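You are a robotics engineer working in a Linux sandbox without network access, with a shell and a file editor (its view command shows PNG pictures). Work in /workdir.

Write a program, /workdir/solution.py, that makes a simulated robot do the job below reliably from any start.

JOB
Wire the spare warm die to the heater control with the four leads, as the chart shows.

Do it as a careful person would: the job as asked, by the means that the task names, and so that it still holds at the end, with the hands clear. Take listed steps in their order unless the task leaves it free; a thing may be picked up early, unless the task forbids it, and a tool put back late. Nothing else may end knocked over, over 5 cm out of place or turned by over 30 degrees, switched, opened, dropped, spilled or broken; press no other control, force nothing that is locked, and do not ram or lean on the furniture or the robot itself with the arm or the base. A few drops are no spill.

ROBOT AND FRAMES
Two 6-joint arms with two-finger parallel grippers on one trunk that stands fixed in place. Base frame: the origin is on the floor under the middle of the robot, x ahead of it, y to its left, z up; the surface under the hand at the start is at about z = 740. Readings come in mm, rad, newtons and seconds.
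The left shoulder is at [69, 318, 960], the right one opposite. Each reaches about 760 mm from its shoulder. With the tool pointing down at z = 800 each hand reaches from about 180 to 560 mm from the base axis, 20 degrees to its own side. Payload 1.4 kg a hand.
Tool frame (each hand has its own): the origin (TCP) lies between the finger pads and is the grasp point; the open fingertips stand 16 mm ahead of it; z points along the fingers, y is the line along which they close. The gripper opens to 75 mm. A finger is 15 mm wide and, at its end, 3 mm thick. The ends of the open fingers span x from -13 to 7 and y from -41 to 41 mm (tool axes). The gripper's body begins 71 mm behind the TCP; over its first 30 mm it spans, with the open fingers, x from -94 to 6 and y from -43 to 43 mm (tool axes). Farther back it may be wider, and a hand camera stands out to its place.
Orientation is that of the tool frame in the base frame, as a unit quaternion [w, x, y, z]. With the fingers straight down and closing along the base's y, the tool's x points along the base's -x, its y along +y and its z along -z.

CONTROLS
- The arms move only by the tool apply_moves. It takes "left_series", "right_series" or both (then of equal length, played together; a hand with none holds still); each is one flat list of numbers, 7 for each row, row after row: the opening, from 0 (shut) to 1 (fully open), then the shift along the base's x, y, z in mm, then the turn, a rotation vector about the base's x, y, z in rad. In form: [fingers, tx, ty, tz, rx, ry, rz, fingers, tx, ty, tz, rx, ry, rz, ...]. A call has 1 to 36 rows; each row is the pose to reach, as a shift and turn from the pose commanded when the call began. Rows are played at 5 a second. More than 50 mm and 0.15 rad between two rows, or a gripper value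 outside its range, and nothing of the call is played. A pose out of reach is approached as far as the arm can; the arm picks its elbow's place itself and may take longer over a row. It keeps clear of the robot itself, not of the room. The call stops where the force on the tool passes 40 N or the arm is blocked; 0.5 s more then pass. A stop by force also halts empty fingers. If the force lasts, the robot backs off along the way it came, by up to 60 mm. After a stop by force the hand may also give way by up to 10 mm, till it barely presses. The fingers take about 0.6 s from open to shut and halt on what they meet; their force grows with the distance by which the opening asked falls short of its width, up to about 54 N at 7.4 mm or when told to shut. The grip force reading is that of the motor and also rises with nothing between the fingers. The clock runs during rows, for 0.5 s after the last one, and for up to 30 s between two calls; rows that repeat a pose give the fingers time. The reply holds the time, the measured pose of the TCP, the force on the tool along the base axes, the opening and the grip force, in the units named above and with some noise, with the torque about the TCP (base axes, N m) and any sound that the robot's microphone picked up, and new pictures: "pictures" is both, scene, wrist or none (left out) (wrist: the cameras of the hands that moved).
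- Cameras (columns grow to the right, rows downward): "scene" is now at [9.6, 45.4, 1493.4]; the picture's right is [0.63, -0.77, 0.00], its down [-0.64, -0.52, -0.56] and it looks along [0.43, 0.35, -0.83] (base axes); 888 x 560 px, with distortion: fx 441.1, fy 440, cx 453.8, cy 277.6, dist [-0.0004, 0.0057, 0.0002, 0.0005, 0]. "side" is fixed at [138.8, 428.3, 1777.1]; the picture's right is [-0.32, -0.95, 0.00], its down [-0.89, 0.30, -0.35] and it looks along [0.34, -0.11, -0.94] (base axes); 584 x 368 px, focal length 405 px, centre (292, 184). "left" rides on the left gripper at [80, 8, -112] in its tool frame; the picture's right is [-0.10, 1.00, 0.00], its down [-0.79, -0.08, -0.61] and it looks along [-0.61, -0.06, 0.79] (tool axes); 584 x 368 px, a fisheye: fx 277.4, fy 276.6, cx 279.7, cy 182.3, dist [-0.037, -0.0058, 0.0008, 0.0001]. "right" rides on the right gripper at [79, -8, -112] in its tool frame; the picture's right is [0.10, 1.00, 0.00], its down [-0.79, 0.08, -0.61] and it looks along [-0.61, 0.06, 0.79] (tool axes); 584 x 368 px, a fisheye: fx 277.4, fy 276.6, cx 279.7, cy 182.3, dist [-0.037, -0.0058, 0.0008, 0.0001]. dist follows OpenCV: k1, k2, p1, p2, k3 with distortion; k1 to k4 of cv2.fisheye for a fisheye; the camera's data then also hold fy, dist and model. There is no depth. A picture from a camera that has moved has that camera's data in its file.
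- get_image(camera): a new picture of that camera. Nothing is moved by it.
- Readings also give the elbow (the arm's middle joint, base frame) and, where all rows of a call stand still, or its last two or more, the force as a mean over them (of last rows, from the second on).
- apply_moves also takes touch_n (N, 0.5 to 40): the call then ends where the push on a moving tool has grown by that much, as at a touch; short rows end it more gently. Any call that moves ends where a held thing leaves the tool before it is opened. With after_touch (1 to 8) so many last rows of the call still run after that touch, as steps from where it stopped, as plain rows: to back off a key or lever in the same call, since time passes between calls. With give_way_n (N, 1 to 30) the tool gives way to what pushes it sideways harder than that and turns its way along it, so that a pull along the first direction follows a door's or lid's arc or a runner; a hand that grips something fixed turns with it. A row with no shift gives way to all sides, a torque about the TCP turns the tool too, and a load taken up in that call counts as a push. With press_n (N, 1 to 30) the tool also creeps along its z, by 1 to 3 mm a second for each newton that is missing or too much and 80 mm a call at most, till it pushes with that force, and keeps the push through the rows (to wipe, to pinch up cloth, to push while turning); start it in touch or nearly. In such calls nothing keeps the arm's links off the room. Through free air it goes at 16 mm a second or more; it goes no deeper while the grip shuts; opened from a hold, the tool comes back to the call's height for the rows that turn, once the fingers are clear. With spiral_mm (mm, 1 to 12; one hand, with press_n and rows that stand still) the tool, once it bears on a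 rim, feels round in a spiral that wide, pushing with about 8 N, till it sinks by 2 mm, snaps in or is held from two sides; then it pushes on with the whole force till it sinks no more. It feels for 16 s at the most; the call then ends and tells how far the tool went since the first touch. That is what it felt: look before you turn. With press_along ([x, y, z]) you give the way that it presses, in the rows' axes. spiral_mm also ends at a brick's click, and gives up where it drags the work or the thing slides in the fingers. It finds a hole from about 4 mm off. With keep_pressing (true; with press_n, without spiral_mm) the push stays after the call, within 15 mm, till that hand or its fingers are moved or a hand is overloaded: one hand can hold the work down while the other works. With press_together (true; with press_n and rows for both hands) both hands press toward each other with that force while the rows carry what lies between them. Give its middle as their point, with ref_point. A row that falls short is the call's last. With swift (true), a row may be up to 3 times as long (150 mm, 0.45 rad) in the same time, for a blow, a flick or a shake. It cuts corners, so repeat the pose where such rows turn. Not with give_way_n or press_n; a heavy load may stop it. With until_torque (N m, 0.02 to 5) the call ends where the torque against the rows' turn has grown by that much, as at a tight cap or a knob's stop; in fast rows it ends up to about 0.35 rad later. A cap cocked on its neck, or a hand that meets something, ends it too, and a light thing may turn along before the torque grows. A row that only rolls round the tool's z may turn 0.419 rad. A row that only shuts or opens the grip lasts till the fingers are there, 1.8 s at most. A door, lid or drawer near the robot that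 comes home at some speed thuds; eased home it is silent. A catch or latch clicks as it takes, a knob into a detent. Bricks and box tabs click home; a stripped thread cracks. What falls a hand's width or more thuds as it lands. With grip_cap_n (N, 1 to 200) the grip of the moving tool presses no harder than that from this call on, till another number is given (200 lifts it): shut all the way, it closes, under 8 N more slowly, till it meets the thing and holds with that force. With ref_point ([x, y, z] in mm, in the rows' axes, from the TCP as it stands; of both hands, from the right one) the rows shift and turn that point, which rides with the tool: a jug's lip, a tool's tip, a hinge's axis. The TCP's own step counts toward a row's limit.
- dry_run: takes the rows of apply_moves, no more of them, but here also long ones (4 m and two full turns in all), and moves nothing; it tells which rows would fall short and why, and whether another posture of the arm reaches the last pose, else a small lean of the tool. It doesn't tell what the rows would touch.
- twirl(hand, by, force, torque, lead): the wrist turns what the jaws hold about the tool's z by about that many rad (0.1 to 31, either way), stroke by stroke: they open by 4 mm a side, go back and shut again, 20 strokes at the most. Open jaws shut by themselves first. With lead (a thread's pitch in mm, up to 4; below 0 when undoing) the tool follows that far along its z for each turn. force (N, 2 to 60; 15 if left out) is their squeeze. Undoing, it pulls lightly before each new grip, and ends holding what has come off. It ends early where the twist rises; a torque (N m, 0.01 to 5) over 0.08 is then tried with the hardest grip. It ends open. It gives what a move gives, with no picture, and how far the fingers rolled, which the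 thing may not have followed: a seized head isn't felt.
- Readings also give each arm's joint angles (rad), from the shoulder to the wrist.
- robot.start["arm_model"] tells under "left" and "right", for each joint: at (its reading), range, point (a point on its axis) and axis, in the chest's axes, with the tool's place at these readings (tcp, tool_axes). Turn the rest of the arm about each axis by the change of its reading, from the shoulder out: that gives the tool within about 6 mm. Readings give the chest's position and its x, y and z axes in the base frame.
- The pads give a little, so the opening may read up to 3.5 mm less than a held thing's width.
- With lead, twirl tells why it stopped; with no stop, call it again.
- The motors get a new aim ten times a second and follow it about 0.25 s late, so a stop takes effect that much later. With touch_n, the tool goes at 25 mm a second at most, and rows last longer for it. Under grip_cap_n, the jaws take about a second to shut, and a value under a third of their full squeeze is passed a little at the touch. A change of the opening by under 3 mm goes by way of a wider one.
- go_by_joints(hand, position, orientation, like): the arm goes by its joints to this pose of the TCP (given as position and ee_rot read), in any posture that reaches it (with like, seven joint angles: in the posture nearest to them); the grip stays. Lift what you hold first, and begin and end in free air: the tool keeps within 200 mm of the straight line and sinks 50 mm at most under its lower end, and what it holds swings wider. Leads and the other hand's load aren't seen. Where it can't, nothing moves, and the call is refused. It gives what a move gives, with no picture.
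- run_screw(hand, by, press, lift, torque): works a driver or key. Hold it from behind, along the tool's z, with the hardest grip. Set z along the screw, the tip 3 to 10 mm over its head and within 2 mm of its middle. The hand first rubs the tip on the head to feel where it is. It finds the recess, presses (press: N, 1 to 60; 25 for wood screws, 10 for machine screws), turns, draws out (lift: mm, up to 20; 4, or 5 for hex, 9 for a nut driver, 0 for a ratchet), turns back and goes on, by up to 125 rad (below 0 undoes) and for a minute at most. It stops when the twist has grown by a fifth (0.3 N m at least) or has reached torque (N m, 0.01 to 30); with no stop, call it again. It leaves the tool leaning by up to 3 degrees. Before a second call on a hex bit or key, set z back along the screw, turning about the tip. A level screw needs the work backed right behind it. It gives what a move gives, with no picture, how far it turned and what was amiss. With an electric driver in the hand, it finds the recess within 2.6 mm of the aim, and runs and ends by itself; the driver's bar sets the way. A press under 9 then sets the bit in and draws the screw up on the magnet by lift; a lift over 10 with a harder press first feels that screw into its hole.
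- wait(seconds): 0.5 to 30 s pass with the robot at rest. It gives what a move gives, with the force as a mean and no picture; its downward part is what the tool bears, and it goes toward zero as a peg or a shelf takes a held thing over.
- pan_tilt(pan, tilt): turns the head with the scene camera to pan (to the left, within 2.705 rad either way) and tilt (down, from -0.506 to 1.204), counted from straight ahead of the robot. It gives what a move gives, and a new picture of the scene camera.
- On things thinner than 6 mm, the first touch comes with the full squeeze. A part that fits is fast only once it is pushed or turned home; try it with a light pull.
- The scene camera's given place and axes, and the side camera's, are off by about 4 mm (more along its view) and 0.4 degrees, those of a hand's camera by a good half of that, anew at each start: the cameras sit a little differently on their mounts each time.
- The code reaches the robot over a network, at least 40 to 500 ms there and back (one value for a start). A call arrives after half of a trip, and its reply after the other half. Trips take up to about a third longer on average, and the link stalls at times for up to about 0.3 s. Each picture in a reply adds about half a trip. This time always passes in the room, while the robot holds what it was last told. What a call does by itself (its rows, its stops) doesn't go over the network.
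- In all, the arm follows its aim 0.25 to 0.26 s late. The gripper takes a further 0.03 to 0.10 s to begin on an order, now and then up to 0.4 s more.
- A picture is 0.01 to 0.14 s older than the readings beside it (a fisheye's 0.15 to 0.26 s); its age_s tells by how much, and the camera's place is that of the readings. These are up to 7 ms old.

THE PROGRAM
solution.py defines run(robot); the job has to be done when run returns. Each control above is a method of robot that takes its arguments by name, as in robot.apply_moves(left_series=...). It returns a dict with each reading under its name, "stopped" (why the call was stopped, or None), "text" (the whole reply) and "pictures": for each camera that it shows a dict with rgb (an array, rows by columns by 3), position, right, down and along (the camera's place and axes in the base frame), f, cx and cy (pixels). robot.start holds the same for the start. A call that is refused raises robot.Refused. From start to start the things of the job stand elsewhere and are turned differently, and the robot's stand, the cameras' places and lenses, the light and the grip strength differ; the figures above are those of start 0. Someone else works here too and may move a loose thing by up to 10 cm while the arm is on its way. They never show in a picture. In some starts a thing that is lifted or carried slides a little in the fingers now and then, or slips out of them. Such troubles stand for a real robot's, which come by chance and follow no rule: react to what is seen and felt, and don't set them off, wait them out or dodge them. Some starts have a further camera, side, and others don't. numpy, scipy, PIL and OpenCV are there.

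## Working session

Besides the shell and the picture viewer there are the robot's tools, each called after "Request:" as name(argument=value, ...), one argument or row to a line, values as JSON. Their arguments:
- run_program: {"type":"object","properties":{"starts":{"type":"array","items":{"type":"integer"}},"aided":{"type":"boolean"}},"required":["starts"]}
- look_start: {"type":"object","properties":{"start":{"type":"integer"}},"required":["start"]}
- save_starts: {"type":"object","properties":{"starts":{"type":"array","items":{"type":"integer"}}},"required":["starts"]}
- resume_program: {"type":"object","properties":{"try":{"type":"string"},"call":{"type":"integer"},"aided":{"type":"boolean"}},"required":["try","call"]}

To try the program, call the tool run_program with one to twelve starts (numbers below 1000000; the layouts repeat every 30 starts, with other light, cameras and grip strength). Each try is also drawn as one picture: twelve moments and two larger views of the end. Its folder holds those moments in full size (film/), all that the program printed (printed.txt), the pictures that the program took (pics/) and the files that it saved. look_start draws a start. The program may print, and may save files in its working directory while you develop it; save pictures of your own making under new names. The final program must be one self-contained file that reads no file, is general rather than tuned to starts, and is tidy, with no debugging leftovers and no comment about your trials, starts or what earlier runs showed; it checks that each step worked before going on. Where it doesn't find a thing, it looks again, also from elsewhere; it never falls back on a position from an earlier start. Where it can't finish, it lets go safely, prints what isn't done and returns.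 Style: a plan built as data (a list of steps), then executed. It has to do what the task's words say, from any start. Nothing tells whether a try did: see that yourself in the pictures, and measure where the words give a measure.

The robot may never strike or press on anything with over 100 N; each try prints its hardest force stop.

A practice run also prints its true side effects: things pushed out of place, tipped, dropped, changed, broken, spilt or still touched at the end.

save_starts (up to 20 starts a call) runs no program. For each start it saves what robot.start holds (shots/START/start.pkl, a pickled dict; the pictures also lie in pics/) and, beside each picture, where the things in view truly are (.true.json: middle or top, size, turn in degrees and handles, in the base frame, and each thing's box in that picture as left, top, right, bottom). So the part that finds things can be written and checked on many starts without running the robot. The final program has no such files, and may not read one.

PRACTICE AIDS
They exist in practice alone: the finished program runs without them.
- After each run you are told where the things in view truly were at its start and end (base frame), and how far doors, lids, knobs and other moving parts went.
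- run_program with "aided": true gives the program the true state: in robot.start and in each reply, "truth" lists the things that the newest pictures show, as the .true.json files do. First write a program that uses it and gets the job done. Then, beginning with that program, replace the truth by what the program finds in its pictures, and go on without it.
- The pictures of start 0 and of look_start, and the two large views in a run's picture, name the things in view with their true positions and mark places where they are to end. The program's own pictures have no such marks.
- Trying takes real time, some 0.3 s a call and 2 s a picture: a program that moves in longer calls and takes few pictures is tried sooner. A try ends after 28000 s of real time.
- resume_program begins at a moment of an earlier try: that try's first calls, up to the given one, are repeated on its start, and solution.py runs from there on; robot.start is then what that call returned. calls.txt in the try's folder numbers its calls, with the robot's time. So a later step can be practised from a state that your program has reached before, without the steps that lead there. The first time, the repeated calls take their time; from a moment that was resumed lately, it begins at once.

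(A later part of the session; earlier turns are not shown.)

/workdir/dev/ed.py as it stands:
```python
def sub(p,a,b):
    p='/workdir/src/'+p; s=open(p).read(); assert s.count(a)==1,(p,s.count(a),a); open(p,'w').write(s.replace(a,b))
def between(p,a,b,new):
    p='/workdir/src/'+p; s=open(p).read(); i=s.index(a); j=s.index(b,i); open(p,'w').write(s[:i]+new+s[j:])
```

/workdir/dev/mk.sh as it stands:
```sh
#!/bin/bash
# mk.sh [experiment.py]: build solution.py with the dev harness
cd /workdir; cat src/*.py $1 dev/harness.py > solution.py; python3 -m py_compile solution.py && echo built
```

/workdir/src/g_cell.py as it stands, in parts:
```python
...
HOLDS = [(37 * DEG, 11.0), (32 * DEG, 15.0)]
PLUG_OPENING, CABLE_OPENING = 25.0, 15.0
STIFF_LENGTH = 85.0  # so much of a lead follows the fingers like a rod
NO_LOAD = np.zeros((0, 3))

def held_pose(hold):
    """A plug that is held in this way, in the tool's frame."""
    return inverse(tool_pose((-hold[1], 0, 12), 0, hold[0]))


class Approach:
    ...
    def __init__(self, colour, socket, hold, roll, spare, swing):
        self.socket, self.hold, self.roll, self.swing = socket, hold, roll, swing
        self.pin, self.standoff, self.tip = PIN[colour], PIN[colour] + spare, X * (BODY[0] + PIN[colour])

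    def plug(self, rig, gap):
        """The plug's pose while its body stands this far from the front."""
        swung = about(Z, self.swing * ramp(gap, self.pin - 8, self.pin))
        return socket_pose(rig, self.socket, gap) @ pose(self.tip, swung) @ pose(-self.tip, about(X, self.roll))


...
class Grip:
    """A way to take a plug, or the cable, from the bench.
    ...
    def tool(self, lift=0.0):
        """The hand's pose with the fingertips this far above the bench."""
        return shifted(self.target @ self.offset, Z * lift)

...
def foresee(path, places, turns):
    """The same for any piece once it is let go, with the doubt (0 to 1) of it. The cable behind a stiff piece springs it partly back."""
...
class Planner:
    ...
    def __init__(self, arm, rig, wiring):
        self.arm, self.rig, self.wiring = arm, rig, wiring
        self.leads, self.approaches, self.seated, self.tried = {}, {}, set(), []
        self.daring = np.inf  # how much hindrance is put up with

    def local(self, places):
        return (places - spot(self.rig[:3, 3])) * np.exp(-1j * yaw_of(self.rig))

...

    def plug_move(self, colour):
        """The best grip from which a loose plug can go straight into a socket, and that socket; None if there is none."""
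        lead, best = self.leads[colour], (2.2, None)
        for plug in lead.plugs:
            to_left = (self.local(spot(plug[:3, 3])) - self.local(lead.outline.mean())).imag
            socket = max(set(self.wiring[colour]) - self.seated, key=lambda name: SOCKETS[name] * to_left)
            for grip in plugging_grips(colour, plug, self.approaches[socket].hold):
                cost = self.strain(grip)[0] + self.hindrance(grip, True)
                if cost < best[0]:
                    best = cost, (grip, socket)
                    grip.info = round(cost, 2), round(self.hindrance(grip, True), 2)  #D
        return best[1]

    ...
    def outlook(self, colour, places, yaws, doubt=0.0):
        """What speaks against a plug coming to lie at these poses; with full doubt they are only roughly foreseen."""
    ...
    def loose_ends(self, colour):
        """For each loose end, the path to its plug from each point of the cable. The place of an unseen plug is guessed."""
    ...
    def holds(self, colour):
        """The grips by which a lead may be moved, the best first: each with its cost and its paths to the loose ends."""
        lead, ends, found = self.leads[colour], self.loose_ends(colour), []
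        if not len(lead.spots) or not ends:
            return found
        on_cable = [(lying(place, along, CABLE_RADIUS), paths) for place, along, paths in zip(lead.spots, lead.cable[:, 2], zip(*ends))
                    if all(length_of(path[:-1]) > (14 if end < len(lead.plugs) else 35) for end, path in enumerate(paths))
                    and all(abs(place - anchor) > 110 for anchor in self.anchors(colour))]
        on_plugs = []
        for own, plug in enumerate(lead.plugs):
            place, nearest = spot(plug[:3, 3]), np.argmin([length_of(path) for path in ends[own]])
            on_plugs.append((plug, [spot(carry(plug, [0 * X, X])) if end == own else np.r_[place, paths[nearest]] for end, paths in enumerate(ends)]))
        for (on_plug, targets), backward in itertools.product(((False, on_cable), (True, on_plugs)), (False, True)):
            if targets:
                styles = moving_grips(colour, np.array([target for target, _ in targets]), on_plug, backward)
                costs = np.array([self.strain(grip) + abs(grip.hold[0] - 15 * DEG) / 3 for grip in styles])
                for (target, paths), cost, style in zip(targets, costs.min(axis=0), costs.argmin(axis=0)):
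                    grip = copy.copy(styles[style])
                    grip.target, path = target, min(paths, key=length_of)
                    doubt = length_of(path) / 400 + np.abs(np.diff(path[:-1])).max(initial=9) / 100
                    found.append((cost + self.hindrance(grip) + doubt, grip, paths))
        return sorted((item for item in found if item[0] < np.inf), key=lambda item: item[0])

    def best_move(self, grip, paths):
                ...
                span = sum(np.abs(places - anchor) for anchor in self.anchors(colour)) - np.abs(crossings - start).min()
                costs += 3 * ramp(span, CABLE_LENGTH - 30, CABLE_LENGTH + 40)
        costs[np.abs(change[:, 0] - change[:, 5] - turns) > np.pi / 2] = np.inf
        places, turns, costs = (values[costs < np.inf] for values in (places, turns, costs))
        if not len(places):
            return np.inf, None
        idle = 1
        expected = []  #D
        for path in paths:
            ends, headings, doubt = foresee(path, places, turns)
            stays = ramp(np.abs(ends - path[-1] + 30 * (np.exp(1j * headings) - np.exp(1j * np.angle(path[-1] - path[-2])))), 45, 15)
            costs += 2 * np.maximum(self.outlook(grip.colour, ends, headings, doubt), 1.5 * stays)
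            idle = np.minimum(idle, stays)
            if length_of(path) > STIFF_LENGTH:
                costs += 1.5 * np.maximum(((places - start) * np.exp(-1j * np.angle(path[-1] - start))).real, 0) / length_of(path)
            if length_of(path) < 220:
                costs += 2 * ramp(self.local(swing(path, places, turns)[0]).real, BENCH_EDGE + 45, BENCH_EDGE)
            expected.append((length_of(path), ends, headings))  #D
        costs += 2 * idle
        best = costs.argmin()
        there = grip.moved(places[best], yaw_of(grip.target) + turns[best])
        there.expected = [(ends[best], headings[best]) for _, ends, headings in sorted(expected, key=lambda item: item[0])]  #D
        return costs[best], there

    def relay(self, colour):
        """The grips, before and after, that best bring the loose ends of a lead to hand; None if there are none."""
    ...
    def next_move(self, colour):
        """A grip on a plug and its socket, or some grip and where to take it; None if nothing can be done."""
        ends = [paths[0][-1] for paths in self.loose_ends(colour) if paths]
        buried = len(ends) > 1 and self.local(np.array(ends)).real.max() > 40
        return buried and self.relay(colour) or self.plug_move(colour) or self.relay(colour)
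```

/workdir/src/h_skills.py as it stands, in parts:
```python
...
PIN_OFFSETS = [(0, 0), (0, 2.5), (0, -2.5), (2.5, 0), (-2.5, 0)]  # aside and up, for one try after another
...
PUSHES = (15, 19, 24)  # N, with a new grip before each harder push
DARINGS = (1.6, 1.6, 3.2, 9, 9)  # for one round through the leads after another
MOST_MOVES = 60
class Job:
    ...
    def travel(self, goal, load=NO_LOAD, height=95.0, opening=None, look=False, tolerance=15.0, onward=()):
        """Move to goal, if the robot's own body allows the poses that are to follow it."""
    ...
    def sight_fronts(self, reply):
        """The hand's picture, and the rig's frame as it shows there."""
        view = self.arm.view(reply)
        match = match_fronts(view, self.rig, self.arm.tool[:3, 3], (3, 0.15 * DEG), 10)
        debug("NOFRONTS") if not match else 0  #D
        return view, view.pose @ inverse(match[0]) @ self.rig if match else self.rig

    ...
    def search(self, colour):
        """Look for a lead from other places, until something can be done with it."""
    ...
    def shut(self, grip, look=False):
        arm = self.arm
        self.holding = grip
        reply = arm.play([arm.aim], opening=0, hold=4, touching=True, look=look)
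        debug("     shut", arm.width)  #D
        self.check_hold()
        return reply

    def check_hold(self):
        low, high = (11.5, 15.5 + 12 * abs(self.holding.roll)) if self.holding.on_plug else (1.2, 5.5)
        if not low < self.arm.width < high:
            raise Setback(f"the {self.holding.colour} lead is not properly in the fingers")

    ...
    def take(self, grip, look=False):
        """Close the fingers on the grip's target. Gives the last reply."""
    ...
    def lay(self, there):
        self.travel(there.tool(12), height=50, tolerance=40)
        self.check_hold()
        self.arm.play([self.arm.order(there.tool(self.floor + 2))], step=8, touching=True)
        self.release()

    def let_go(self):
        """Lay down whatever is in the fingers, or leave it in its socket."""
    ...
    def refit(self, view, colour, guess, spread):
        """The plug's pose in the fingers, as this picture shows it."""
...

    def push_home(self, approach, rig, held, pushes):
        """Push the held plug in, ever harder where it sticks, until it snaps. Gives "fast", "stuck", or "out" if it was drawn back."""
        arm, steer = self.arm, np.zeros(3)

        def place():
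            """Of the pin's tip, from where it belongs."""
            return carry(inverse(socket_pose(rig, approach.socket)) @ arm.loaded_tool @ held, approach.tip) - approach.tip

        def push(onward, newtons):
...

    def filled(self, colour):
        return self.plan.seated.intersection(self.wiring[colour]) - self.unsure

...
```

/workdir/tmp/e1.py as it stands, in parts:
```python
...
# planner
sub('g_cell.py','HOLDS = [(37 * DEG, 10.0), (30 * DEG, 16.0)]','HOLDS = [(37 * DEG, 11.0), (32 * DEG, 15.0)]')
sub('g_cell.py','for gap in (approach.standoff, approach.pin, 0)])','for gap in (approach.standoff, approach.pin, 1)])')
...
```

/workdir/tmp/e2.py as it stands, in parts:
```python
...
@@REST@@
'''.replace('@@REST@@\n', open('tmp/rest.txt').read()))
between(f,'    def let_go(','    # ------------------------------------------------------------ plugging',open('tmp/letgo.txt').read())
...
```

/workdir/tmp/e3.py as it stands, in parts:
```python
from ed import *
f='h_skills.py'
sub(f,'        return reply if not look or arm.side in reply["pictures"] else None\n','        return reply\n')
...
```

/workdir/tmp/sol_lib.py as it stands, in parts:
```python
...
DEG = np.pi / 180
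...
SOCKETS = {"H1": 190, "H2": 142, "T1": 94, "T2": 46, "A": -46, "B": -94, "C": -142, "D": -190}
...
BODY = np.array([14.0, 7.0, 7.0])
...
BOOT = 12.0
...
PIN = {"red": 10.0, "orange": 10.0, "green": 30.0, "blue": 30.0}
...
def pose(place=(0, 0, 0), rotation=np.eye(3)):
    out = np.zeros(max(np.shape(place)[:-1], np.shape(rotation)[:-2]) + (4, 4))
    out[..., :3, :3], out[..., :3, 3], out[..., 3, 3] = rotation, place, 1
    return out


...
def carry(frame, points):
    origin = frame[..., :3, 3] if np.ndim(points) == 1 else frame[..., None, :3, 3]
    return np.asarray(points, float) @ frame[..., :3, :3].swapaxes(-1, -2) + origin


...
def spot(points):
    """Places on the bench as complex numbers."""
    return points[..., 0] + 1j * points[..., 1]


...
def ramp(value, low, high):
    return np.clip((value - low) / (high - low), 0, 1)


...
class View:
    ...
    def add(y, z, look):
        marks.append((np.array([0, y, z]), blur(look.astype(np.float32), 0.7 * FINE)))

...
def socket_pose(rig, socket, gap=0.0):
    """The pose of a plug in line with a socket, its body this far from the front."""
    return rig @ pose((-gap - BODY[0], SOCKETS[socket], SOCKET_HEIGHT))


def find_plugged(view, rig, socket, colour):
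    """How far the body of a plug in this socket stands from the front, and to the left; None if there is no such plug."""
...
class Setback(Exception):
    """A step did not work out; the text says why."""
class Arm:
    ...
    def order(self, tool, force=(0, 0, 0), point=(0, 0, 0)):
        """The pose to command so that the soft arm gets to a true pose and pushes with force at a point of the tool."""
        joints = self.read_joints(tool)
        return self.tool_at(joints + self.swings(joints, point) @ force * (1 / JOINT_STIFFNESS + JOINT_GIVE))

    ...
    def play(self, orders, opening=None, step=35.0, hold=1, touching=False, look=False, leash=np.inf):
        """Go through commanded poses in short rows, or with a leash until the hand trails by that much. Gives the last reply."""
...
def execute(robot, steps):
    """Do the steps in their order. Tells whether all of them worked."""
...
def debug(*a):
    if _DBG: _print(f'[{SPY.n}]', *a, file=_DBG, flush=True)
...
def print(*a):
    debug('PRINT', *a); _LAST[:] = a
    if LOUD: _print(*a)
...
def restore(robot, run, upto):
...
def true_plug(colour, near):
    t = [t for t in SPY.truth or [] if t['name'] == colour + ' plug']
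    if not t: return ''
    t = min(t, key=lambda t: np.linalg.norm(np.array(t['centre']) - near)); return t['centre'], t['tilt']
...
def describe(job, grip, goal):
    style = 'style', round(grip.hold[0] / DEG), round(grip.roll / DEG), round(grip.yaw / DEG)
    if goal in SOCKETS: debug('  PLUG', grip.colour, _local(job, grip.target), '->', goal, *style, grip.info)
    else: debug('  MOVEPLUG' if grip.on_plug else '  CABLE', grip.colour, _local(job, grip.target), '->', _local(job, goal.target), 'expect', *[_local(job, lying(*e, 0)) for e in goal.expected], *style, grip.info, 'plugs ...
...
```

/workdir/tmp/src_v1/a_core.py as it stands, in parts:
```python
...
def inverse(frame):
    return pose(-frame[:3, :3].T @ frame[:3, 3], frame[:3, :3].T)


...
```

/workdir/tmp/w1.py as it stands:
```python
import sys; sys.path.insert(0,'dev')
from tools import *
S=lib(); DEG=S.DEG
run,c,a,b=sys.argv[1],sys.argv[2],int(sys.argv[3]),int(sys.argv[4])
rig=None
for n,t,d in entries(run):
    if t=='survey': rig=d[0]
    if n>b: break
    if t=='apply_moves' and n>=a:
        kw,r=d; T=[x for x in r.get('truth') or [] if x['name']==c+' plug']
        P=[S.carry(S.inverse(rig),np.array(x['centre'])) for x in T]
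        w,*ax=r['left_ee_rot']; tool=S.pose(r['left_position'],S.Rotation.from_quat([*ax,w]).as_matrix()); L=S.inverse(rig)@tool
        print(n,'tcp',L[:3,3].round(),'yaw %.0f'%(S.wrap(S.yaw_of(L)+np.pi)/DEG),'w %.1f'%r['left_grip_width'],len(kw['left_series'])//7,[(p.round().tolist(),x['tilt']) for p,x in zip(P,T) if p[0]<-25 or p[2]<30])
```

```bash
cd /workdir; cat > src/g_tinsert.py <<'EOF'
# ---------------------------------------------------------------- a plug at its socket

class Insertion:
    """A held plug that is moved along the line of its socket, by feel."""

    def __init__(self, arm, approach, rig, held):
        self.arm, self.approach, self.rig, self.held = arm, approach, rig, held
        self.steer, arm.snapped = np.zeros(3), False

    def place(self):
        """Of the pin's tip, from where it belongs."""
        tip = self.approach.tip
        return carry(inverse(socket_pose(self.rig, self.approach.socket)) @ self.arm.loaded_tool @ self.held, tip) - tip

    def depth(self):
        return self.approach.pin + self.place()[0]

    def push(self, onward, force):
        """Send the plug this much farther, with this force behind it. Gives the way gained."""
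        arm, before = self.arm, self.place()[0]
        goal = self.approach.plug(self.rig @ pose(self.steer), max(-before - onward, -3)) @ inverse(self.held)
        reply = arm.play([arm.order(goal, self.rig[:3, 0] * force, carry(self.held, self.approach.tip))], step=9, touching=True)
        debug("      push", force, self.place(), self.steer[1:], true_plug(self.approach.colour, arm.tool[:3, 3]))  #D
        if "out of reach" in reply["text"] and not arm.snapped:
            raise Setback("the robot's own body is in the way")
        if not arm.opening and not arm.snapped and not PLUG_WIDTHS[0] < arm.width < PLUG_WIDTHS[1]:
            raise Setback("the plug has slipped in the fingers")
        return self.place()[0] - before

    def press(self, force, limit):
        """Push, ever harder where the plug sticks, until it snaps. Tells whether the pin is so far in that the plug may be let go."""
        for _ in range(40):
            depth = self.depth()
            if self.arm.snapped or force > (limit if depth > 5 or self.approach.pin < 15 else 8):
                break
            if depth < 8:
                self.steer[1:] = np.clip(self.steer[1:] - 0.6 * self.place()[1:], -7, 7)
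            gain = self.push(4, force)
            force = max(0, force + (3 if gain < 1.5 else -2 if gain > 5 else 0))
        if self.arm.snapped:
            self.push(3, min(force + 2, 15))
            self.push(-2, 0)
            return True
        self.steer[1:] = 0
        self.push(0, 0)
        return depth > max(5, self.approach.pin / 2)

    def regrip(self):
        """Let the plug straighten in its socket, and take it again farther back."""
        arm, back = self.arm, np.clip(19 + inverse(self.held)[0, 3], 0, 4)
        debug("     REGRIP", back)  #D
        arm.play([arm.aim], opening=arm.width + 7, hold=2, touching=True)
        self.held = self.held @ pose(back * X)
        self.push(-back, 0)
        arm.play([arm.aim], opening=0, hold=4, touching=True)

    def seat(self, limits):
        """Press with each limit of force in turn until the plug snaps. Tells whether its pin has got in."""
        entered = self.press(0, limits[0])
        for limit in limits[1:]:
            if entered and not self.arm.snapped:
                self.regrip()
                self.press(6, limit)
        return entered

    def withdraw(self, limit):
        """Draw the plug out with this force at most. Tells whether it came."""
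        force = 0
        for _ in range(25):
            if self.depth() < self.approach.pin - self.approach.standoff + 3 or force > limit:
                break
            force = force + 3 if self.push(-6, -force) > -1.5 else force / 2
        return self.depth() < -3


EOF
cat > tmp/rest.txt <<'EOF'
    def push_home(self, insertion, limits):
        """Seat the held plug and let go of it, or draw it back if its pin does not go in. Gives "fast", "stuck" or "out"."""
        self.at_socket = True
        self.unsure.add(insertion.approach.socket)
        if not insertion.seat(limits) and insertion.withdraw(10):
            self.note_empty(insertion.approach.socket)
            return "out"
        self.let_go()
        return "fast" if self.arm.snapped else "stuck"

    def note_empty(self, socket):
        self.at_socket = False
        self.unsure.discard(socket)

    def note_seated(self, socket):
        self.plan.seated.add(socket)
        self.plan.aimed.clear()
        self.unsure.discard(socket)
        self.first_seen.pop(socket, None)

    def plug_in(self, grip, socket):
        """Take a plug from the bench and seat it."""
        arm, colour, approach = self.arm, grip.colour, self.plan.approaches[socket]
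        view = arm.view(self.take(grip, look=True))
        guess = pose(carry(inverse(arm.loaded_tool), grip.target[:3, 3]) * (1, 0, 1), held_pose(grip.hold)[:3, :3])
        held = self.refit(view, colour, guess, (3, 2, 1.5))
        debug("     held roll", round(approach.roll / DEG))  #D
        load = carry(held, np.outer((-BODY[0] - BOOT, BODY[0], BODY[0] + PIN[colour]), X) - BODY[2] * Z)
        reply = self.travel(approach.plug(self.rig, approach.standoff) @ inverse(held), load, height=75, look=True)
        for offset in PIN_OFFSETS:
            self.check_hold()
            view, rig = self.sight_fronts(reply)
            reply, held, rig = None, self.refit(view, colour, held, (3, 1, 3)), rig @ pose((0, *offset))
            for gap in ((approach.standoff + approach.pin + 3) / 2, approach.pin + 3):
                arm.play([arm.order(approach.plug(rig, gap) @ inverse(held))], step=15)
            outcome = self.push_home(Insertion(arm, approach, rig, held), PUSHES)
            if outcome == "fast":
                return self.note_seated(socket)
            if outcome == "stuck":
                raise Setback(f"the {colour} plug sticks in {socket}")
        raise Setback(f"the {colour} plug did not go into {socket}")

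    def take_plugged(self, socket):
        """Look at a socket from near and close the fingers on the plug in it; None if there is none."""
        arm, approach, self.fresh = self.arm, self.plan.approaches[socket], False
        held = held_pose(approach.hold)
        self.plan.seated.discard(socket)
        self.unsure.add(socket)

        def hand(rig, gap, lift):
            return approach.plug(rig, gap) @ pose(Z * lift) @ inverse(held)

        view, rig = self.sight_fronts(self.travel(hand(self.rig, 5, 40), opening=PLUG_OPENING, look=True))
        place = find_plugged(view, rig, socket, approach.colour)
        if place is None:
            return self.note_empty(socket)
        gap = max(place[0], 1)
        for lift in (28, 18, 0):
            arm.play([arm.order(hand(rig, gap, lift))], step=10)
        self.at_socket = True
        self.shut(Grip(approach.colour, socket_pose(rig, socket, gap), hold=approach.hold))
        return Insertion(arm, approach, rig, held)

    def inspect(self, socket):
        """Make sure of a doubtful socket: push home the plug in it, if there is one."""
        self.inspected.append(socket)
        insertion = self.take_plugged(socket)
        if insertion:
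            looked_home, outcome = insertion.place()[0] > -4, self.push_home(insertion, PUSHES[:2])
            if outcome == "out" or outcome == "stuck" and not looked_home:
                raise Setback(f"the plug does not go home in {socket}")
            self.note_seated(socket)

    def unplug(self, socket):
        """Begin anew with a lead whose loose end is out of reach: draw its plug and lay it down."""
        debug("UNPLUG", socket)  #D
        insertion = self.take_plugged(socket)
        if insertion and insertion.withdraw(PUSHES[1]):
            self.note_empty(socket)
            self.plan.tried = [item for item in self.plan.tried if item[0] != insertion.approach.colour]
        self.let_go()

    def advance(self, colour):
        """Do the next thing that this lead needs. Tells whether anything could be done."""
        doubtful, last_resort = self.unsure.intersection(self.wiring[colour]), self.plan.daring == DARINGS[-1]
        if doubtful:
            self.inspect(min(doubtful))
            return True
        move = self.plan.next_move(colour) or last_resort and self.search(colour)
        if not move and last_resort and self.filled(colour):
            self.unplug(min(self.filled(colour)))
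            return True
        if not move:
            return False
        grip, goal = move
        describe(self, grip, goal)  #D
        self.plan.tried.append((colour, grip.on_plug, spot(grip.target[:3, 3])))
        if goal in SOCKETS:
            self.plug_in(grip, goal)
        else:
            self.take(grip)
            self.lay(goal)
            self.plan.aimed.append((colour, goal.heading))
        return True

EOF
cat > tmp/e4.py <<'EOF'
from ed import *
f='h_skills.py'
between(f,'    def push_home(','    def filled(',open('tmp/rest.txt').read())
sub(f,'DARINGS = (1.6, 1.6, 3.2, 9, 9)','DARINGS = (1.6, 1.6, 3.2, 9, 9, 9)')
sub(f,'''        low, high = (11.5, 15.5 + 12 * abs(self.holding.roll)) if self.holding.on_plug else (1.2, 5.5)
''','''        low, high = np.add(PLUG_WIDTHS, (0, 12 * abs(self.holding.roll))) if self.holding.on_plug else CABLE_WIDTHS
''')
f='g_cell.py'
sub(f,'PLUG_OPENING, CABLE_OPENING = 25.0, 15.0\n','PLUG_OPENING, CABLE_OPENING = 25.0, 15.0\nPLUG_WIDTHS, CABLE_WIDTHS = (11.5, 15.5), (1.2, 5.5)  # what the shut fingers may read\n')
sub(f,'NO_LOAD =','CLEAR_OF_FRONTS = -35.0  # a loose end that lies nearer gets dragged along the boxes, where no finger reaches it\nNO_LOAD =')
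sub(f,'self.socket, self.hold, self.roll, self.swing = socket, hold, roll, swing','self.colour, self.socket, self.hold, self.roll, self.swing = colour, socket, hold, roll, swing')
sub(f,'''        self.leads, self.approaches, self.seated, self.tried = {}, {}, set(), []
''','''        self.leads, self.approaches, self.seated = {}, {}, set()
        self.tried, self.aimed = [], []  # where leads were gripped, and which way their plugs were meant to point
''')
between(f,'    def plug_move(','        for plug in lead.plugs:\n            to_left','''    def plug_move(self, colour, limit):
        """The best grip from which a loose plug can go straight into a socket, and that socket; None if there is none.

        The lead's other loose end must not lie beyond limit, toward the boxes.
        """
        lead, best = self.leads[colour], (2.2, None)
        ends = [paths[0][-1] for paths in self.loose_ends(colour) if paths]
''')
sub(f,'''        for plug in lead.plugs:
            to_left''','''        for own, plug in enumerate(lead.plugs):
            if any(self.local(end).real > limit for end in ends[:own] + ends[own + 1:]):
                continue
            to_left''')
between(f,'        ends = [paths[0][-1] for paths in self.loose_ends(colour) if paths]\n        buried','\n\n\0' if 0 else 'return buried','''        impatience = 20 * max(0, sum(item[0] == colour for item in self.tried) - 4)
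        ''')
sub(f,'return buried and self.relay(colour) or self.plug_move(colour) or self.relay(colour)','return self.plug_move(colour, CLEAR_OF_FRONTS + impatience) or self.relay(colour) or self.plug_move(colour, np.inf)')
sub(f,'''        for path in paths:
            ends, headings, doubt = foresee(path, places, turns)
''','''        for path in sorted(paths, key=length_of, reverse=True):
            ends, headings, doubt = foresee(path, places, turns)
''')
sub(f,'''            costs += 2 * np.maximum(self.outlook(grip.colour, ends, headings, doubt), 1.5 * stays)
''','''            costs += 2 * np.maximum(self.outlook(grip.colour, ends, headings, doubt), 1.5 * stays)
            costs += 2 * ramp(self.local(ends).real, CLEAR_OF_FRONTS - 20, CLEAR_OF_FRONTS + 10)
''')
sub(f,'''        costs += 2 * idle
''','''        costs += 2 * idle + sum(0.5 * ramp(np.cos(headings - heading), 0, 0.7) for colour, heading in self.aimed if colour == grip.colour)
''')
sub(f,'''        there.expected = [''','''        there.heading = headings[best]
        there.expected = [''')
EOF
PYTHONPATH=dev python3 tmp/e4.py; sed -n '/def next_move/,$p' src/g_cell.py; dev/mk.sh; python3 dev/replan.py 029_start25 34:g 108:r 133:r 029_start16 33:g 51:g 175:b 029_start15 34:g 123:r 174:b
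```

```text
    def next_move(self, colour):
        """A grip on a plug and its socket, or some grip and where to take it; None if nothing can be done."""
        impatience = 20 * max(0, sum(item[0] == colour for item in self.tried) - 4)
        return self.plug_move(colour, CLEAR_OF_FRONTS + impatience) or self.relay(colour) or self.plug_move(colour, np.inf)


built
```

View /workdir/tmp/a.png

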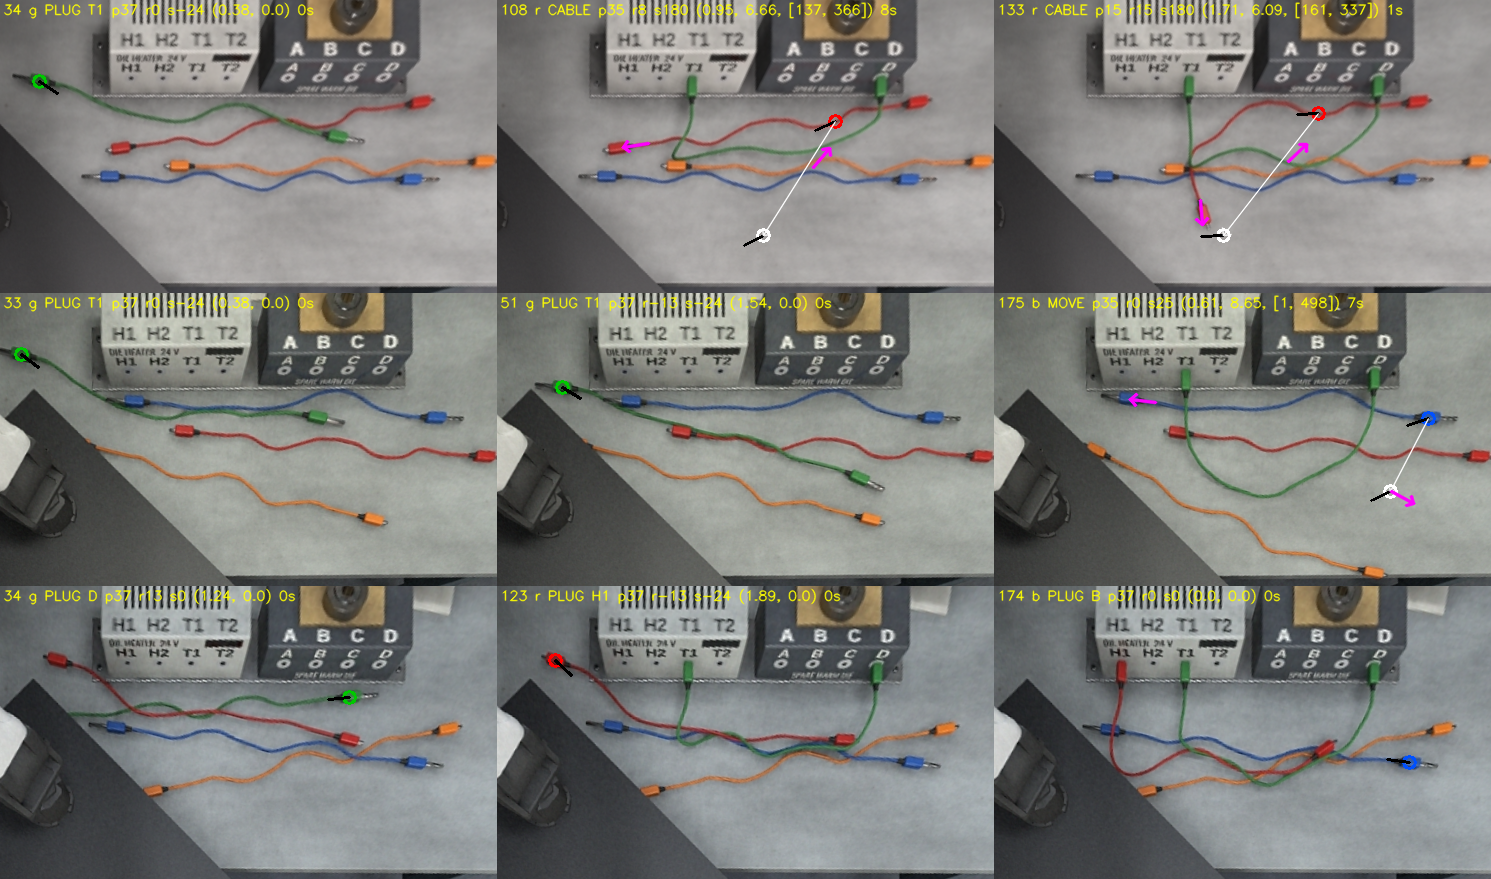

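```bash
cd /workdir; cat dev/x4.py; grep -n "^49[5-9]\|^ *49[5-9]" runs/029_start25/calls.txt | cut -c1-150; cat > dev/x5.py <<'EOF'
LOUD = False; CAP = 300
def run(robot):
    job = restore(robot, '029_start25', 497)
    job.plan.tried = []
    execute(robot, [("red", job.connect, ("red", 9))] * 2 + [("let go", job.let_go, ()), ("take the hand away", job.park, ())])
    print(job.plan.seated, job.unsure)
EOF
dev/mk.sh dev/x5.py
```

```text
LOUD=True
def run(robot):
    job=restore(robot,'021_start19',33); arm=job.arm; plan=job.plan
    job.survey(); colour='orange'
    plug=min(plan.leads[colour].plugs,key=lambda p:p[1,3])
    for skew in (20,-30,40,-50,60):
        g=Grip(colour,plug,skew=skew*DEG)
        try: r=job.take(g,look=True)
        except Setback as s: r=None
        w=arm.width; v=arm.view(r); meant=held_pose(g.hold)
        guess = arm.tool @ pose(carry(inverse(arm.loaded_tool), g.target[:3, 3]) * (1, 0, 1), meant[:3, :3])
        seen,share=fit_plug(v,colour,guess,np.r_[3,2,2,.5*DEG,DEG,8*DEG],(8,5,3,2,1.5)); d=inverse(meant)@inverse(arm.tool)@seen
        print(skew,'width',w,'held',d[:3,3],turn_vector(d)/DEG,round(share,2),'target',g.target[:3,3],true_plug(colour,arm.tool[:3,3]))
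        job.release(30*Z); plug=flat_pose(*g.target[:3,3],yaw_of(g.target)+skew*DEG*.8*(w<16))
495:495 899.9 s apply_moves
496:496 901.7 s apply_moves
497:497 902.9 s pan_tilt
498:498 904.9 s pan_tilt
499:499 906.8 s pan_tilt
built
```

Request:
resume_program(
  try="029_start25",
  call=497,
  aided=true,
)

```text
start 25: the program ran to its end; ended at 1475 s after 299 calls; force stops 0; side effects: none; picture: runs/030_start25/film.png
truly, at the start (base frame, mm): red lead middle [488.0, 132.0, 743.0]; red plug middle [296.0, 275.0, 747.0], turned -179.0 degrees; red plug middle [681.0, -10.0, 747.0], turned -83.0 degrees; orange lead middle [512.0, 19.0, 743.0]; orange plug middle [341.0, 188.0, 747.0], turned -82.0 degrees; orange plug middle [686.0, -147.0, 747.0], turned 154.0 degrees; green lead middle [414.0, 241.0, 744.0]; green plug middle [275.0, 449.0, 747.0], turned -54.0 degrees; green plug middle [556.0, 36.0, 747.0], turned -4.0 degrees; blue lead middle [418.0, 84.0, 743.0]; blue plug middle [244.0, 262.0, 747.0], turned 114.0 degrees; blue plug middle [592.0, -94.0, 747.0], turned -32.0 degrees; wiring chart middle [730.0, 346.0, 903.0], turned -49.0 degrees
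truly, at the end (base frame, mm): red lead middle [410.0, 135.0, 810.0]; red plug middle [356.0, 314.0, 787.0], turned 135.0 degrees; red plug middle [591.0, 80.0, 786.0], turned 133.0 degrees; orange lead middle [392.0, 131.0, 812.0]; orange plug middle [334.0, 151.0, 757.0], turned -10.0 degrees; orange plug middle [523.0, 147.0, 784.0], turned -173.0 degrees; green lead middle [444.0, 111.0, 770.0]; green plug middle [432.0, 254.0, 785.0], turned -45.0 degrees; green plug middle [633.0, 53.0, 785.0], turned -45.0 degrees; blue lead middle [413.0, 116.0, 796.0]; blue plug middle [466.0, 220.0, 785.0], turned -140.0 degrees; blue plug middle [565.0, 121.0, 785.0], turned 138.0 degrees
{'D', 'H1', 'B', 'A', 'H2', 'T1', 'C', 'T2'} {'H2'} calls 299 cpu 34
```

```bash
cd /workdir; python3 dev/sum.py 030; grep -v "  gap\|\] gap\|fits\|seen" runs/030_start25/debug.txt | cut -c1-130 | sed -n '1,200p' | awk '!/push/ || NR%2==0' | head -120; python3 dev/maps.py 030_start25 0 700 3
```

```text
030_start25 21:HEARD  pop 32:M r 32:risk13 49:risk24 53:P r>C 53:risk17 roll-10 * 96:C r 116:HEARD  pop 125:C r 141:HEARD  pop 144:P r>C roll-10 * 183:risk13 187:P r>H1 191:<<there is no room for the hand at the red lead>> 191:<<Could not red: it is put off>> 191:C r 193:<<the red lead is not where it was>> 198:C r 217:risk15 237:P r>H1 * 299:<<{'D', 'H1', 'B', 'A', 'H2', 'T1', 'C', 'T2'} {'H2'}>>

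[0] approach H1 1.0 11.0 0 22.0 0
[0] approach C 0.17 11.0 -10 22.0 0
[0] approach H2 1.0 11.0 0 22.0 0
[0] approach A 1.0 11.0 0 22.0 0
[0] approach T1 1.0 11.0 0 42.0 0
[0] approach D 2.45 11.0 -20 42.0 0
[0] approach T2 1.0 11.0 0 42.0 0
[0] approach B 1.0 11.0 0 42.0 0
[1] survey {'red': (1, 29), 'orange': (0, 46), 'green': (0, 42), 'blue': (0, 47)}
[10] UNPLUG H1
[17]      shut 12.9
[18]       push 0 [-1.9 -1.2 -0. ] [0. 0.] ([357.0, 314.0, 786.0], 87)
[20]       push -6 [-3.9 -1.4 -0.5] [0. 0.] ([356.0, 314.0, 786.0], 88)
[21]    .. heard: pop
[21]       push -9 [-51.1  17.3 -24. ] [0. 0.] ([308.0, 293.0, 766.0], 77)
[32] survey {'red': (2, 41), 'orange': (0, 44), 'green': (0, 43), 'blue': (0, 44)}
[32]   MOVEPLUG red [ -27. -133. -102.] -> [-190. -120.  -72.] expect [-190. -121. -118.] [-141.   91.  -99.] style 15 23 0 (2.2, 
[32] route risk 13.0
[39]      down [-2.3 -3.8 -0.4]
[40]      shut 13.6
[42]      trail 24
[49] route risk 24.2
[53] survey {'red': (2, 39), 'orange': (0, 51), 'green': (0, 42), 'blue': (0, 50)}
[53]   PLUG red [-191. -134. -117.] -> C style 37 0 0 (0.0, 0.0)
[53] route risk 16.9
[60]      down [-1.4  0.5  1.6]
[61]      shut 13.3
[61]      refit [-0.2  1.   1.1] hold [-12.2  -1.    9.7] 0.88
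[61]      held roll -10
[76]      refit [ 3.1 -0.6 -0.1] hold [-15.3  -0.4   9.9] 1.0
[79]       push 0 [-10.7   1.4  -0.4] [0.4 0.3] ([582.0, 71.0, 784.0], 91)
[81]       push 0 [-6.6  1.2 -0.4] [-0.5 -0.3] ([584.0, 73.0, 785.0], 91)
[83]       push 3 [-3.   1.1 -0.8] [-1.9  0.4] ([587.0, 75.0, 785.0], 91)
[85]       push 6 [-0.9  1.2 -0.8] [-2.5  0.9] ([588.0, 76.0, 785.0], 91)
[87]    .. heard: snap
[88]       push 14 [ 5.5  1.4 -0.9] [-2.5  0.9] ([591.0, 80.0, 785.0], 91)
[96] survey {'red': (1, 39), 'orange': (0, 48), 'green': (0, 42), 'blue': (0, 46)}
[96]   CABLE red [-168.  144.   41.] -> [-210.  -60.   41.] expect [-200. -115.  -56.] style 15 0 180 (0.31, 0.93, [65]) plugs [ar
[103]      down [ 0.2 -0.7  3.3]
[104]      shut 2.4
[116]    .. heard: pop
[118] survey {'red': (1, 43), 'orange': (0, 41), 'green': (0, 41), 'blue': (0, 45)}
[125] survey {'red': (2, 35), 'orange': (0, 41), 'green': (0, 43), 'blue': (0, 44)}
[125]   CABLE red [-148.  122.   15.] -> [-150.  210.   30.] expect [-102.  135.  -48.] [-203.  -65.  -49.] style 15 0 0 (0.73, 4.
[131]      down [ 0.2 -0.6  3. ]
[132]      shut 3.4
[135]      trail 23
[135]    off [21.5 -6.3  3.1]
[141]    .. heard: pop
[142]    off [-27.    5.6  -2.6]
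[144] survey {'red': (2, 41), 'orange': (0, 49), 'green': (0, 41), 'blue': (0, 43)}
[144]   PLUG red [-166.  -68.  -63.] -> C style 37 0 0 (0.0, 0.0)
[150]      down [-0.4 -0.7  2.7]
[151]      shut 13.3
[151]      refit [-8.1  1.2  2.4] hold [-3.4 -1.2 10.1] 0.75
[151]      held roll -10
[157]      refit [ 2.3 -0.6 -0.5] hold [-5.8 -0.7 10.6] 0.88
[161]       push 0 [-7.1  0.7 -0.2] [-0.1  0.7] ([585.0, 75.0, 787.0], 82)
[163]       push 3 [-4.8  0.2  1.6] [-0.6  0.2] ([586.0, 76.0, 788.0], 82)
[165]       push 6 [-2.9  0.2  1.5] [-0.8 -1.6] ([587.0, 76.0, 788.0], 82)
[167]       push 9 [-2.   0.1  1. ] [-1.  -3.1] ([587.0, 77.0, 788.0], 82)
[169]       push 15 [0.2 0.7 0.6] [-1.  -3.1] ([588.0, 78.0, 788.0], 82)
[170]      REGRIP 4.0
[174]       push 6 [ 5.4 -0.1 -0.6] [0. 0.] ([589.0, 77.0, 787.0], 85)
[176]       push 9 [ 5.9  0.1 -0.6] [0. 0.] ([589.0, 77.0, 787.0], 85)
[178]    .. heard: snap
[179]       push 15 [10.2  0.6 -0.7] [0. 0.] ([591.0, 80.0, 786.0], 86)
[183] route risk 12.6
[187] survey {'red': (1, 37), 'orange': (1, 41), 'green': (0, 39), 'blue': (0, 41)}
[187]   PLUG red [-90. 124. -63.] -> H1 style 37 0 0 (1.79, 1.55)
[191] PRINT Setback: there is no room for the hand at the red lead
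[191] PRINT Could not red: it is put off
[191]   CABLE red [-100.  162.   71.] -> [-150.  210.   41.] expect [-157.  156. -123.] style 15 0 180 (0.48, 1.21, [59]) plugs [a
[193] PRINT Setback: the red lead is not where it was
[198] survey {'red': (1, 39), 'orange': (1, 45), 'green': (0, 40), 'blue': (0, 43)}
[198]   CABLE red [-128.  124.   49.] -> [-230.   90.   49.] expect [-207.   63. -118.] style 15 0 180 (0.39, 1.53, [63]) plugs [a
[205]      down [0.6 2.5 2.8]
[206]      shut 2.7
[217] survey {'red': (1, 36), 'orange': (1, 41), 'green': (0, 36), 'blue': (0, 39)}
[217]   CABLE red [-224.   90.   56.] -> [-190.  -30.  116.] expect [-158.  -30.  -53.] style 15 0 180 (0.73, 1.58, [54]) plugs [a
[217] route risk 15.0
[224]      down [ 0.8 -0.3  4. ]
[225]      shut 2.4
[237] survey {'red': (1, 40), 'orange': (1, 46), 'green': (0, 40), 'blue': (0, 44)}
[237]   PLUG red [-203.    6. -117.] -> H1 style 37 0 0 (0.12, 0.12)
[244]      down [-4.5 -3.3  0.6]
[245]      shut 13.3
[245]      refit [-0.3 -4.  -1.7] hold [-15.8   4.   11.8] 0.38
[245]      held roll 0
[258]      refit [2.4 3.8 2.7] hold [-18.2   0.2   9. ] 0.58
[262]       push 0 [-6.7 -0.7 -1.6] [ 0.5 -0.6] ([351.0, 309.0, 786.0], 70)
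[264]       push 3 [-6.3 -0.2 -2.4] [1.2 1.7] ([351.0, 309.0, 786.0], 69)
[266]       push 9 [-6.2  0.5 -2.1] [1.3 4.7] ([351.0, 309.0, 787.0], 69)
[268]       push 15 [-3.3  1.   4.7] [0.5 6.9] ([353.0, 311.0, 793.0], 70)
[270]       push 0 [-3.3 -0.5  5.3] [0. 0.] ([353.0, 311.0, 793.0], 70)
[270]      REGRIP 0.7861255178458073
[272]       push 0 [-1.2 -1.6  1.9] [0. 0.] ([353.0, 308.0, 788.0], 83)
[275]       push 6 [0.6 0.  0.9] [0. 0.] ([353.0, 311.0, 790.0], 79)
[277]       push 12 [1.4 0.2 0.9] [0. 0.] ([353.0, 311.0, 790.0], 78)
[279]       push 18 [2.3 0.7 0.7] [0. 0.] ([354.0, 312.0, 790.0], 78)
[280]      REGRIP 0.0
[284]       push 6 [ 2.5  0.3 -0.5] [0. 0.] ([353.0, 312.0, 788.0], 83)
[286]       push 12 [ 2.5  0.5 -0.8] [0. 0.] ([353.0, 312.0, 788.0], 83)
[288]       push 18 [ 5.9  1.3 -0.7] [0. 0.] ([356.0, 313.0, 788.0], 83)
[290]    .. heard: snap
[291]       push 15 [ 6.5  1.  -1.2] [0. 0.] ([356.0, 314.0, 787.0], 84)
[299] survey {'red': (0, 41), 'orange': (0, 36), 'green': (0, 29), 'blue': (0, 29)}
[299] PRINT {'D', 'H1', 'B', 'A', 'H2', 'T1', 'C', 'T2'} {'H2'}
```

View /workdir/tmp/a.png

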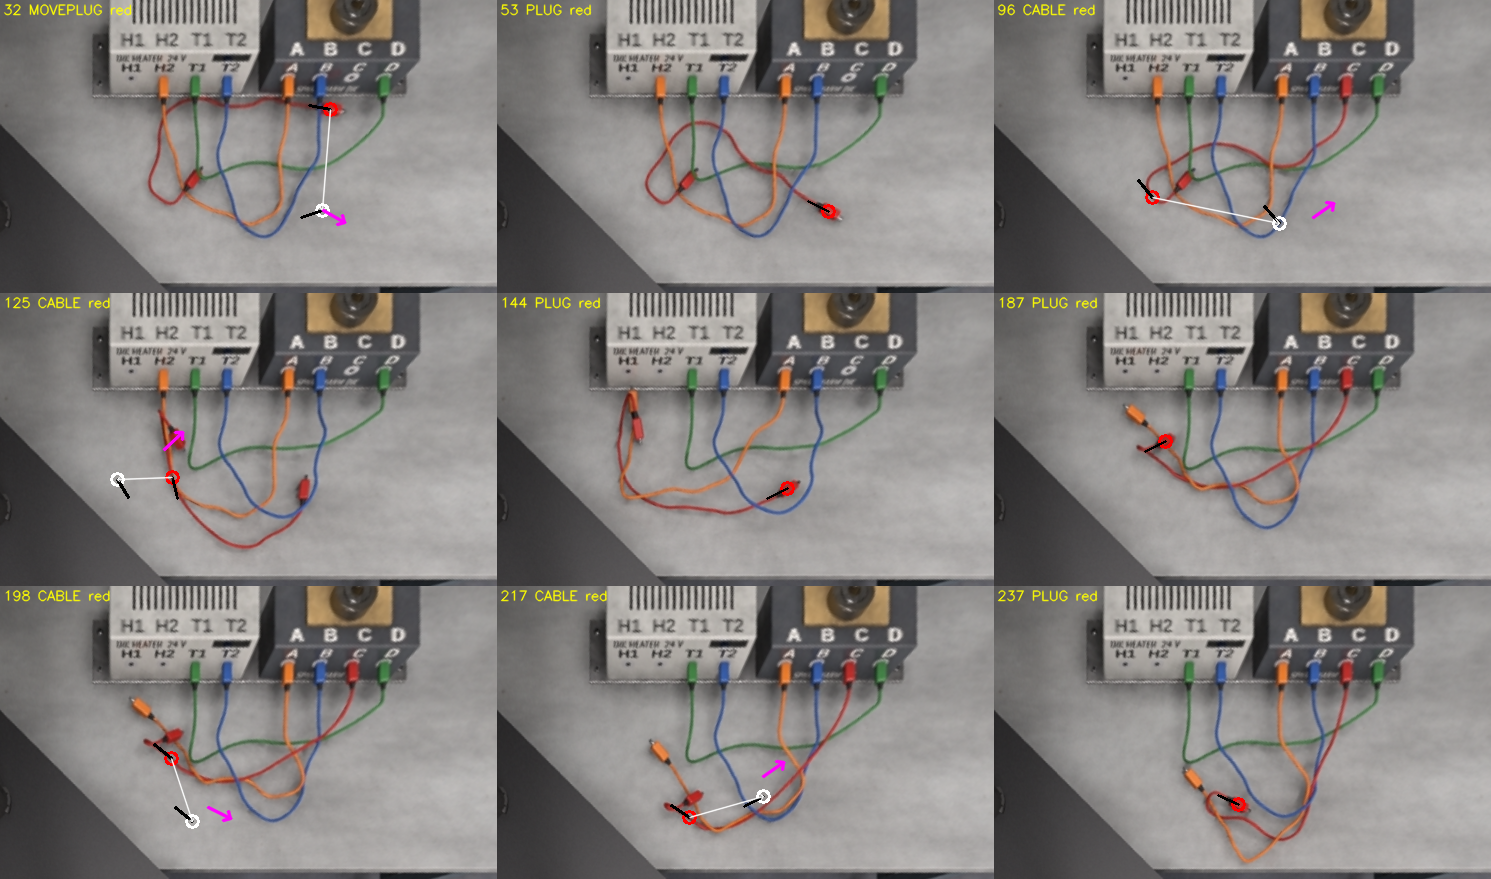

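```bash
cd /workdir; python3 tmp/w1.py 030_start25 red 103 118 | cut -c1-150; python3 tmp/w1.py 030_start25 red 132 143 | cut -c1-150; python3 tmp/w1.py 030_start25 orange 288 299 | cut -c1-150; ls runs/030_start25/film
```

```text
103 tcp [-170.  147.   16.] yaw -149 w 15.0 3 [([-148.0, 95.0, 9.0], 90)]
104 tcp [-171.  148.   15.] yaw -149 w 2.4 5 [([-164.0, 90.0, 9.0], 90)]
106 tcp [-176.  128.   45.] yaw -148 w 2.0 3 [([-189.0, 69.0, 14.0], 62)]
107 tcp [-189.   71.   45.] yaw -145 w 2.0 3 [([-191.0, 14.0, 15.0], 63)]
108 tcp [-201.   11.   45.] yaw -142 w 2.0 3 [([-189.0, -39.0, 15.0], 65)]
109 tcp [-214.  -48.   46.] yaw -139 w 2.0 3 [([-186.0, -73.0, 15.0], 67)]
110 tcp [-213.  -52.   26.] yaw -139 w 2.0 2 [([-182.0, -74.0, 13.0], 85)]
111 tcp [-215.  -53.   18.] yaw -139 w 2.0 3 [([-181.0, -73.0, 13.0], 93)]
112 tcp [-214.  -57.   18.] yaw -139 w 15.3 3 [([-178.0, -55.0, 14.0], 93)]
113 tcp [-215.  -55.   43.] yaw -139 w 15.3 4 [([-180.0, -53.0, 23.0], 81)]
115 tcp [-25. 202. 184.] yaw -76 w 15.3 20 [([-33.0, 181.0, 129.0], 25)]
116 tcp [ -6. 457. 240.] yaw 0 w 14.6 20 [([-97.0, 117.0, 17.0], 50), ([-175.0, -85.0, 9.0], 90)]
117 tcp [-83. 643. 275.] yaw 57 w 14.6 17 [([-97.0, 117.0, 17.0], 50), ([-175.0, -85.0, 9.0], 90)]
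132 tcp [-157.  126.   16.] yaw 20 w 3.4 5 [([-96.0, 118.0, 17.0], 50), ([-175.0, -85.0, 9.0], 90)]
134 tcp [-158.  167.   45.] yaw 24 w 3.4 3 [([-99.0, 145.0, 21.0], 36), ([-177.0, -89.0, 10.0], 90)]
135 tcp [-149.  192.   27.] yaw 30 w 3.4 4 [([-102.0, 158.0, 19.0], 43), ([-177.0, -85.0, 10.0], 90)]
136 tcp [-149.  197.   26.] yaw 30 w 3.4 2 [([-103.0, 160.0, 18.0], 45), ([-177.0, -85.0, 10.0], 90)]
137 tcp [-148.  199.   18.] yaw 30 w 3.4 3 [([-103.0, 162.0, 17.0], 49), ([-177.0, -83.0, 10.0], 90)]
138 tcp [-151.  206.   16.] yaw 29 w 15.6 3 [([-105.0, 165.0, 18.0], 48), ([-175.0, -82.0, 10.0], 90)]
139 tcp [-153.  211.   45.] yaw 30 w 15.6 4 [([-104.0, 171.0, 20.0], 39), ([-171.0, -66.0, 9.0], 84)]
141 tcp [-14. 549. 240.] yaw 50 w 15.3 20 [([-79.0, 173.0, 14.0], 65), ([-173.0, -64.0, 9.0], 81)]
142 tcp [-98. 671. 270.] yaw 56 w 15.3 7 [([-79.0, 173.0, 14.0], 65), ([-173.0, -64.0, 9.0], 81)]
143 tcp [-89. 656. 270.] yaw 57 w 15.3 2 [([-79.0, 173.0, 14.0], 65), ([-173.0, -64.0, 9.0], 81)]
288 tcp [-28. 191.  50.] yaw -0 w 13.3 3 [([-156.0, 91.0, 17.0], 48), ([-25.0, -46.0, 44.0], 92)]
289 tcp [-28. 191.  50.] yaw -0 w 13.3 2 [([-156.0, 91.0, 17.0], 48), ([-25.0, -46.0, 44.0], 92)]
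290 tcp [-27. 191.  50.] yaw 0 w 13.3 3 [([-156.0, 91.0, 17.0], 48), ([-25.0, -46.0, 44.0], 92)]
291 tcp [-28. 191.  49.] yaw 0 w 13.3 5 [([-156.0, 91.0, 17.0], 48), ([-25.0, -46.0, 44.0], 92)]
292 tcp [-32. 191.  48.] yaw -0 w 13.3 11 [([-156.0, 91.0, 17.0], 48), ([-25.0, -46.0, 44.0], 92)]
293 tcp [-32. 191.  48.] yaw -0 w 13.3 2 [([-156.0, 91.0, 17.0], 48), ([-25.0, -46.0, 44.0], 92)]
294 tcp [-31. 191.  48.] yaw -0 w 25.2 3 [([-156.0, 91.0, 17.0], 48), ([-25.0, -46.0, 44.0], 92)]
295 tcp [-32. 192.  78.] yaw -0 w 25.2 4 [([-156.0, 91.0, 17.0], 48), ([-25.0, -46.0, 44.0], 92)]
297 tcp [-46. 606. 257.] yaw 51 w 25.2 20 [([-156.0, 91.0, 17.0], 48), ([-25.0, -46.0, 44.0], 92)]
298 tcp [-81. 648. 274.] yaw 58 w 25.2 4 [([-156.0, 91.0, 17.0], 48), ([-25.0, -46.0, 44.0], 92)]
00_0s.png
01_58s.png
02_142s.png
03_225s.png
04_356s.png
05_549s.png
06_841s.png
07_907s.png
08_1017s.png
09_1156s.png
10_1377s.png
11_1475s.png
```

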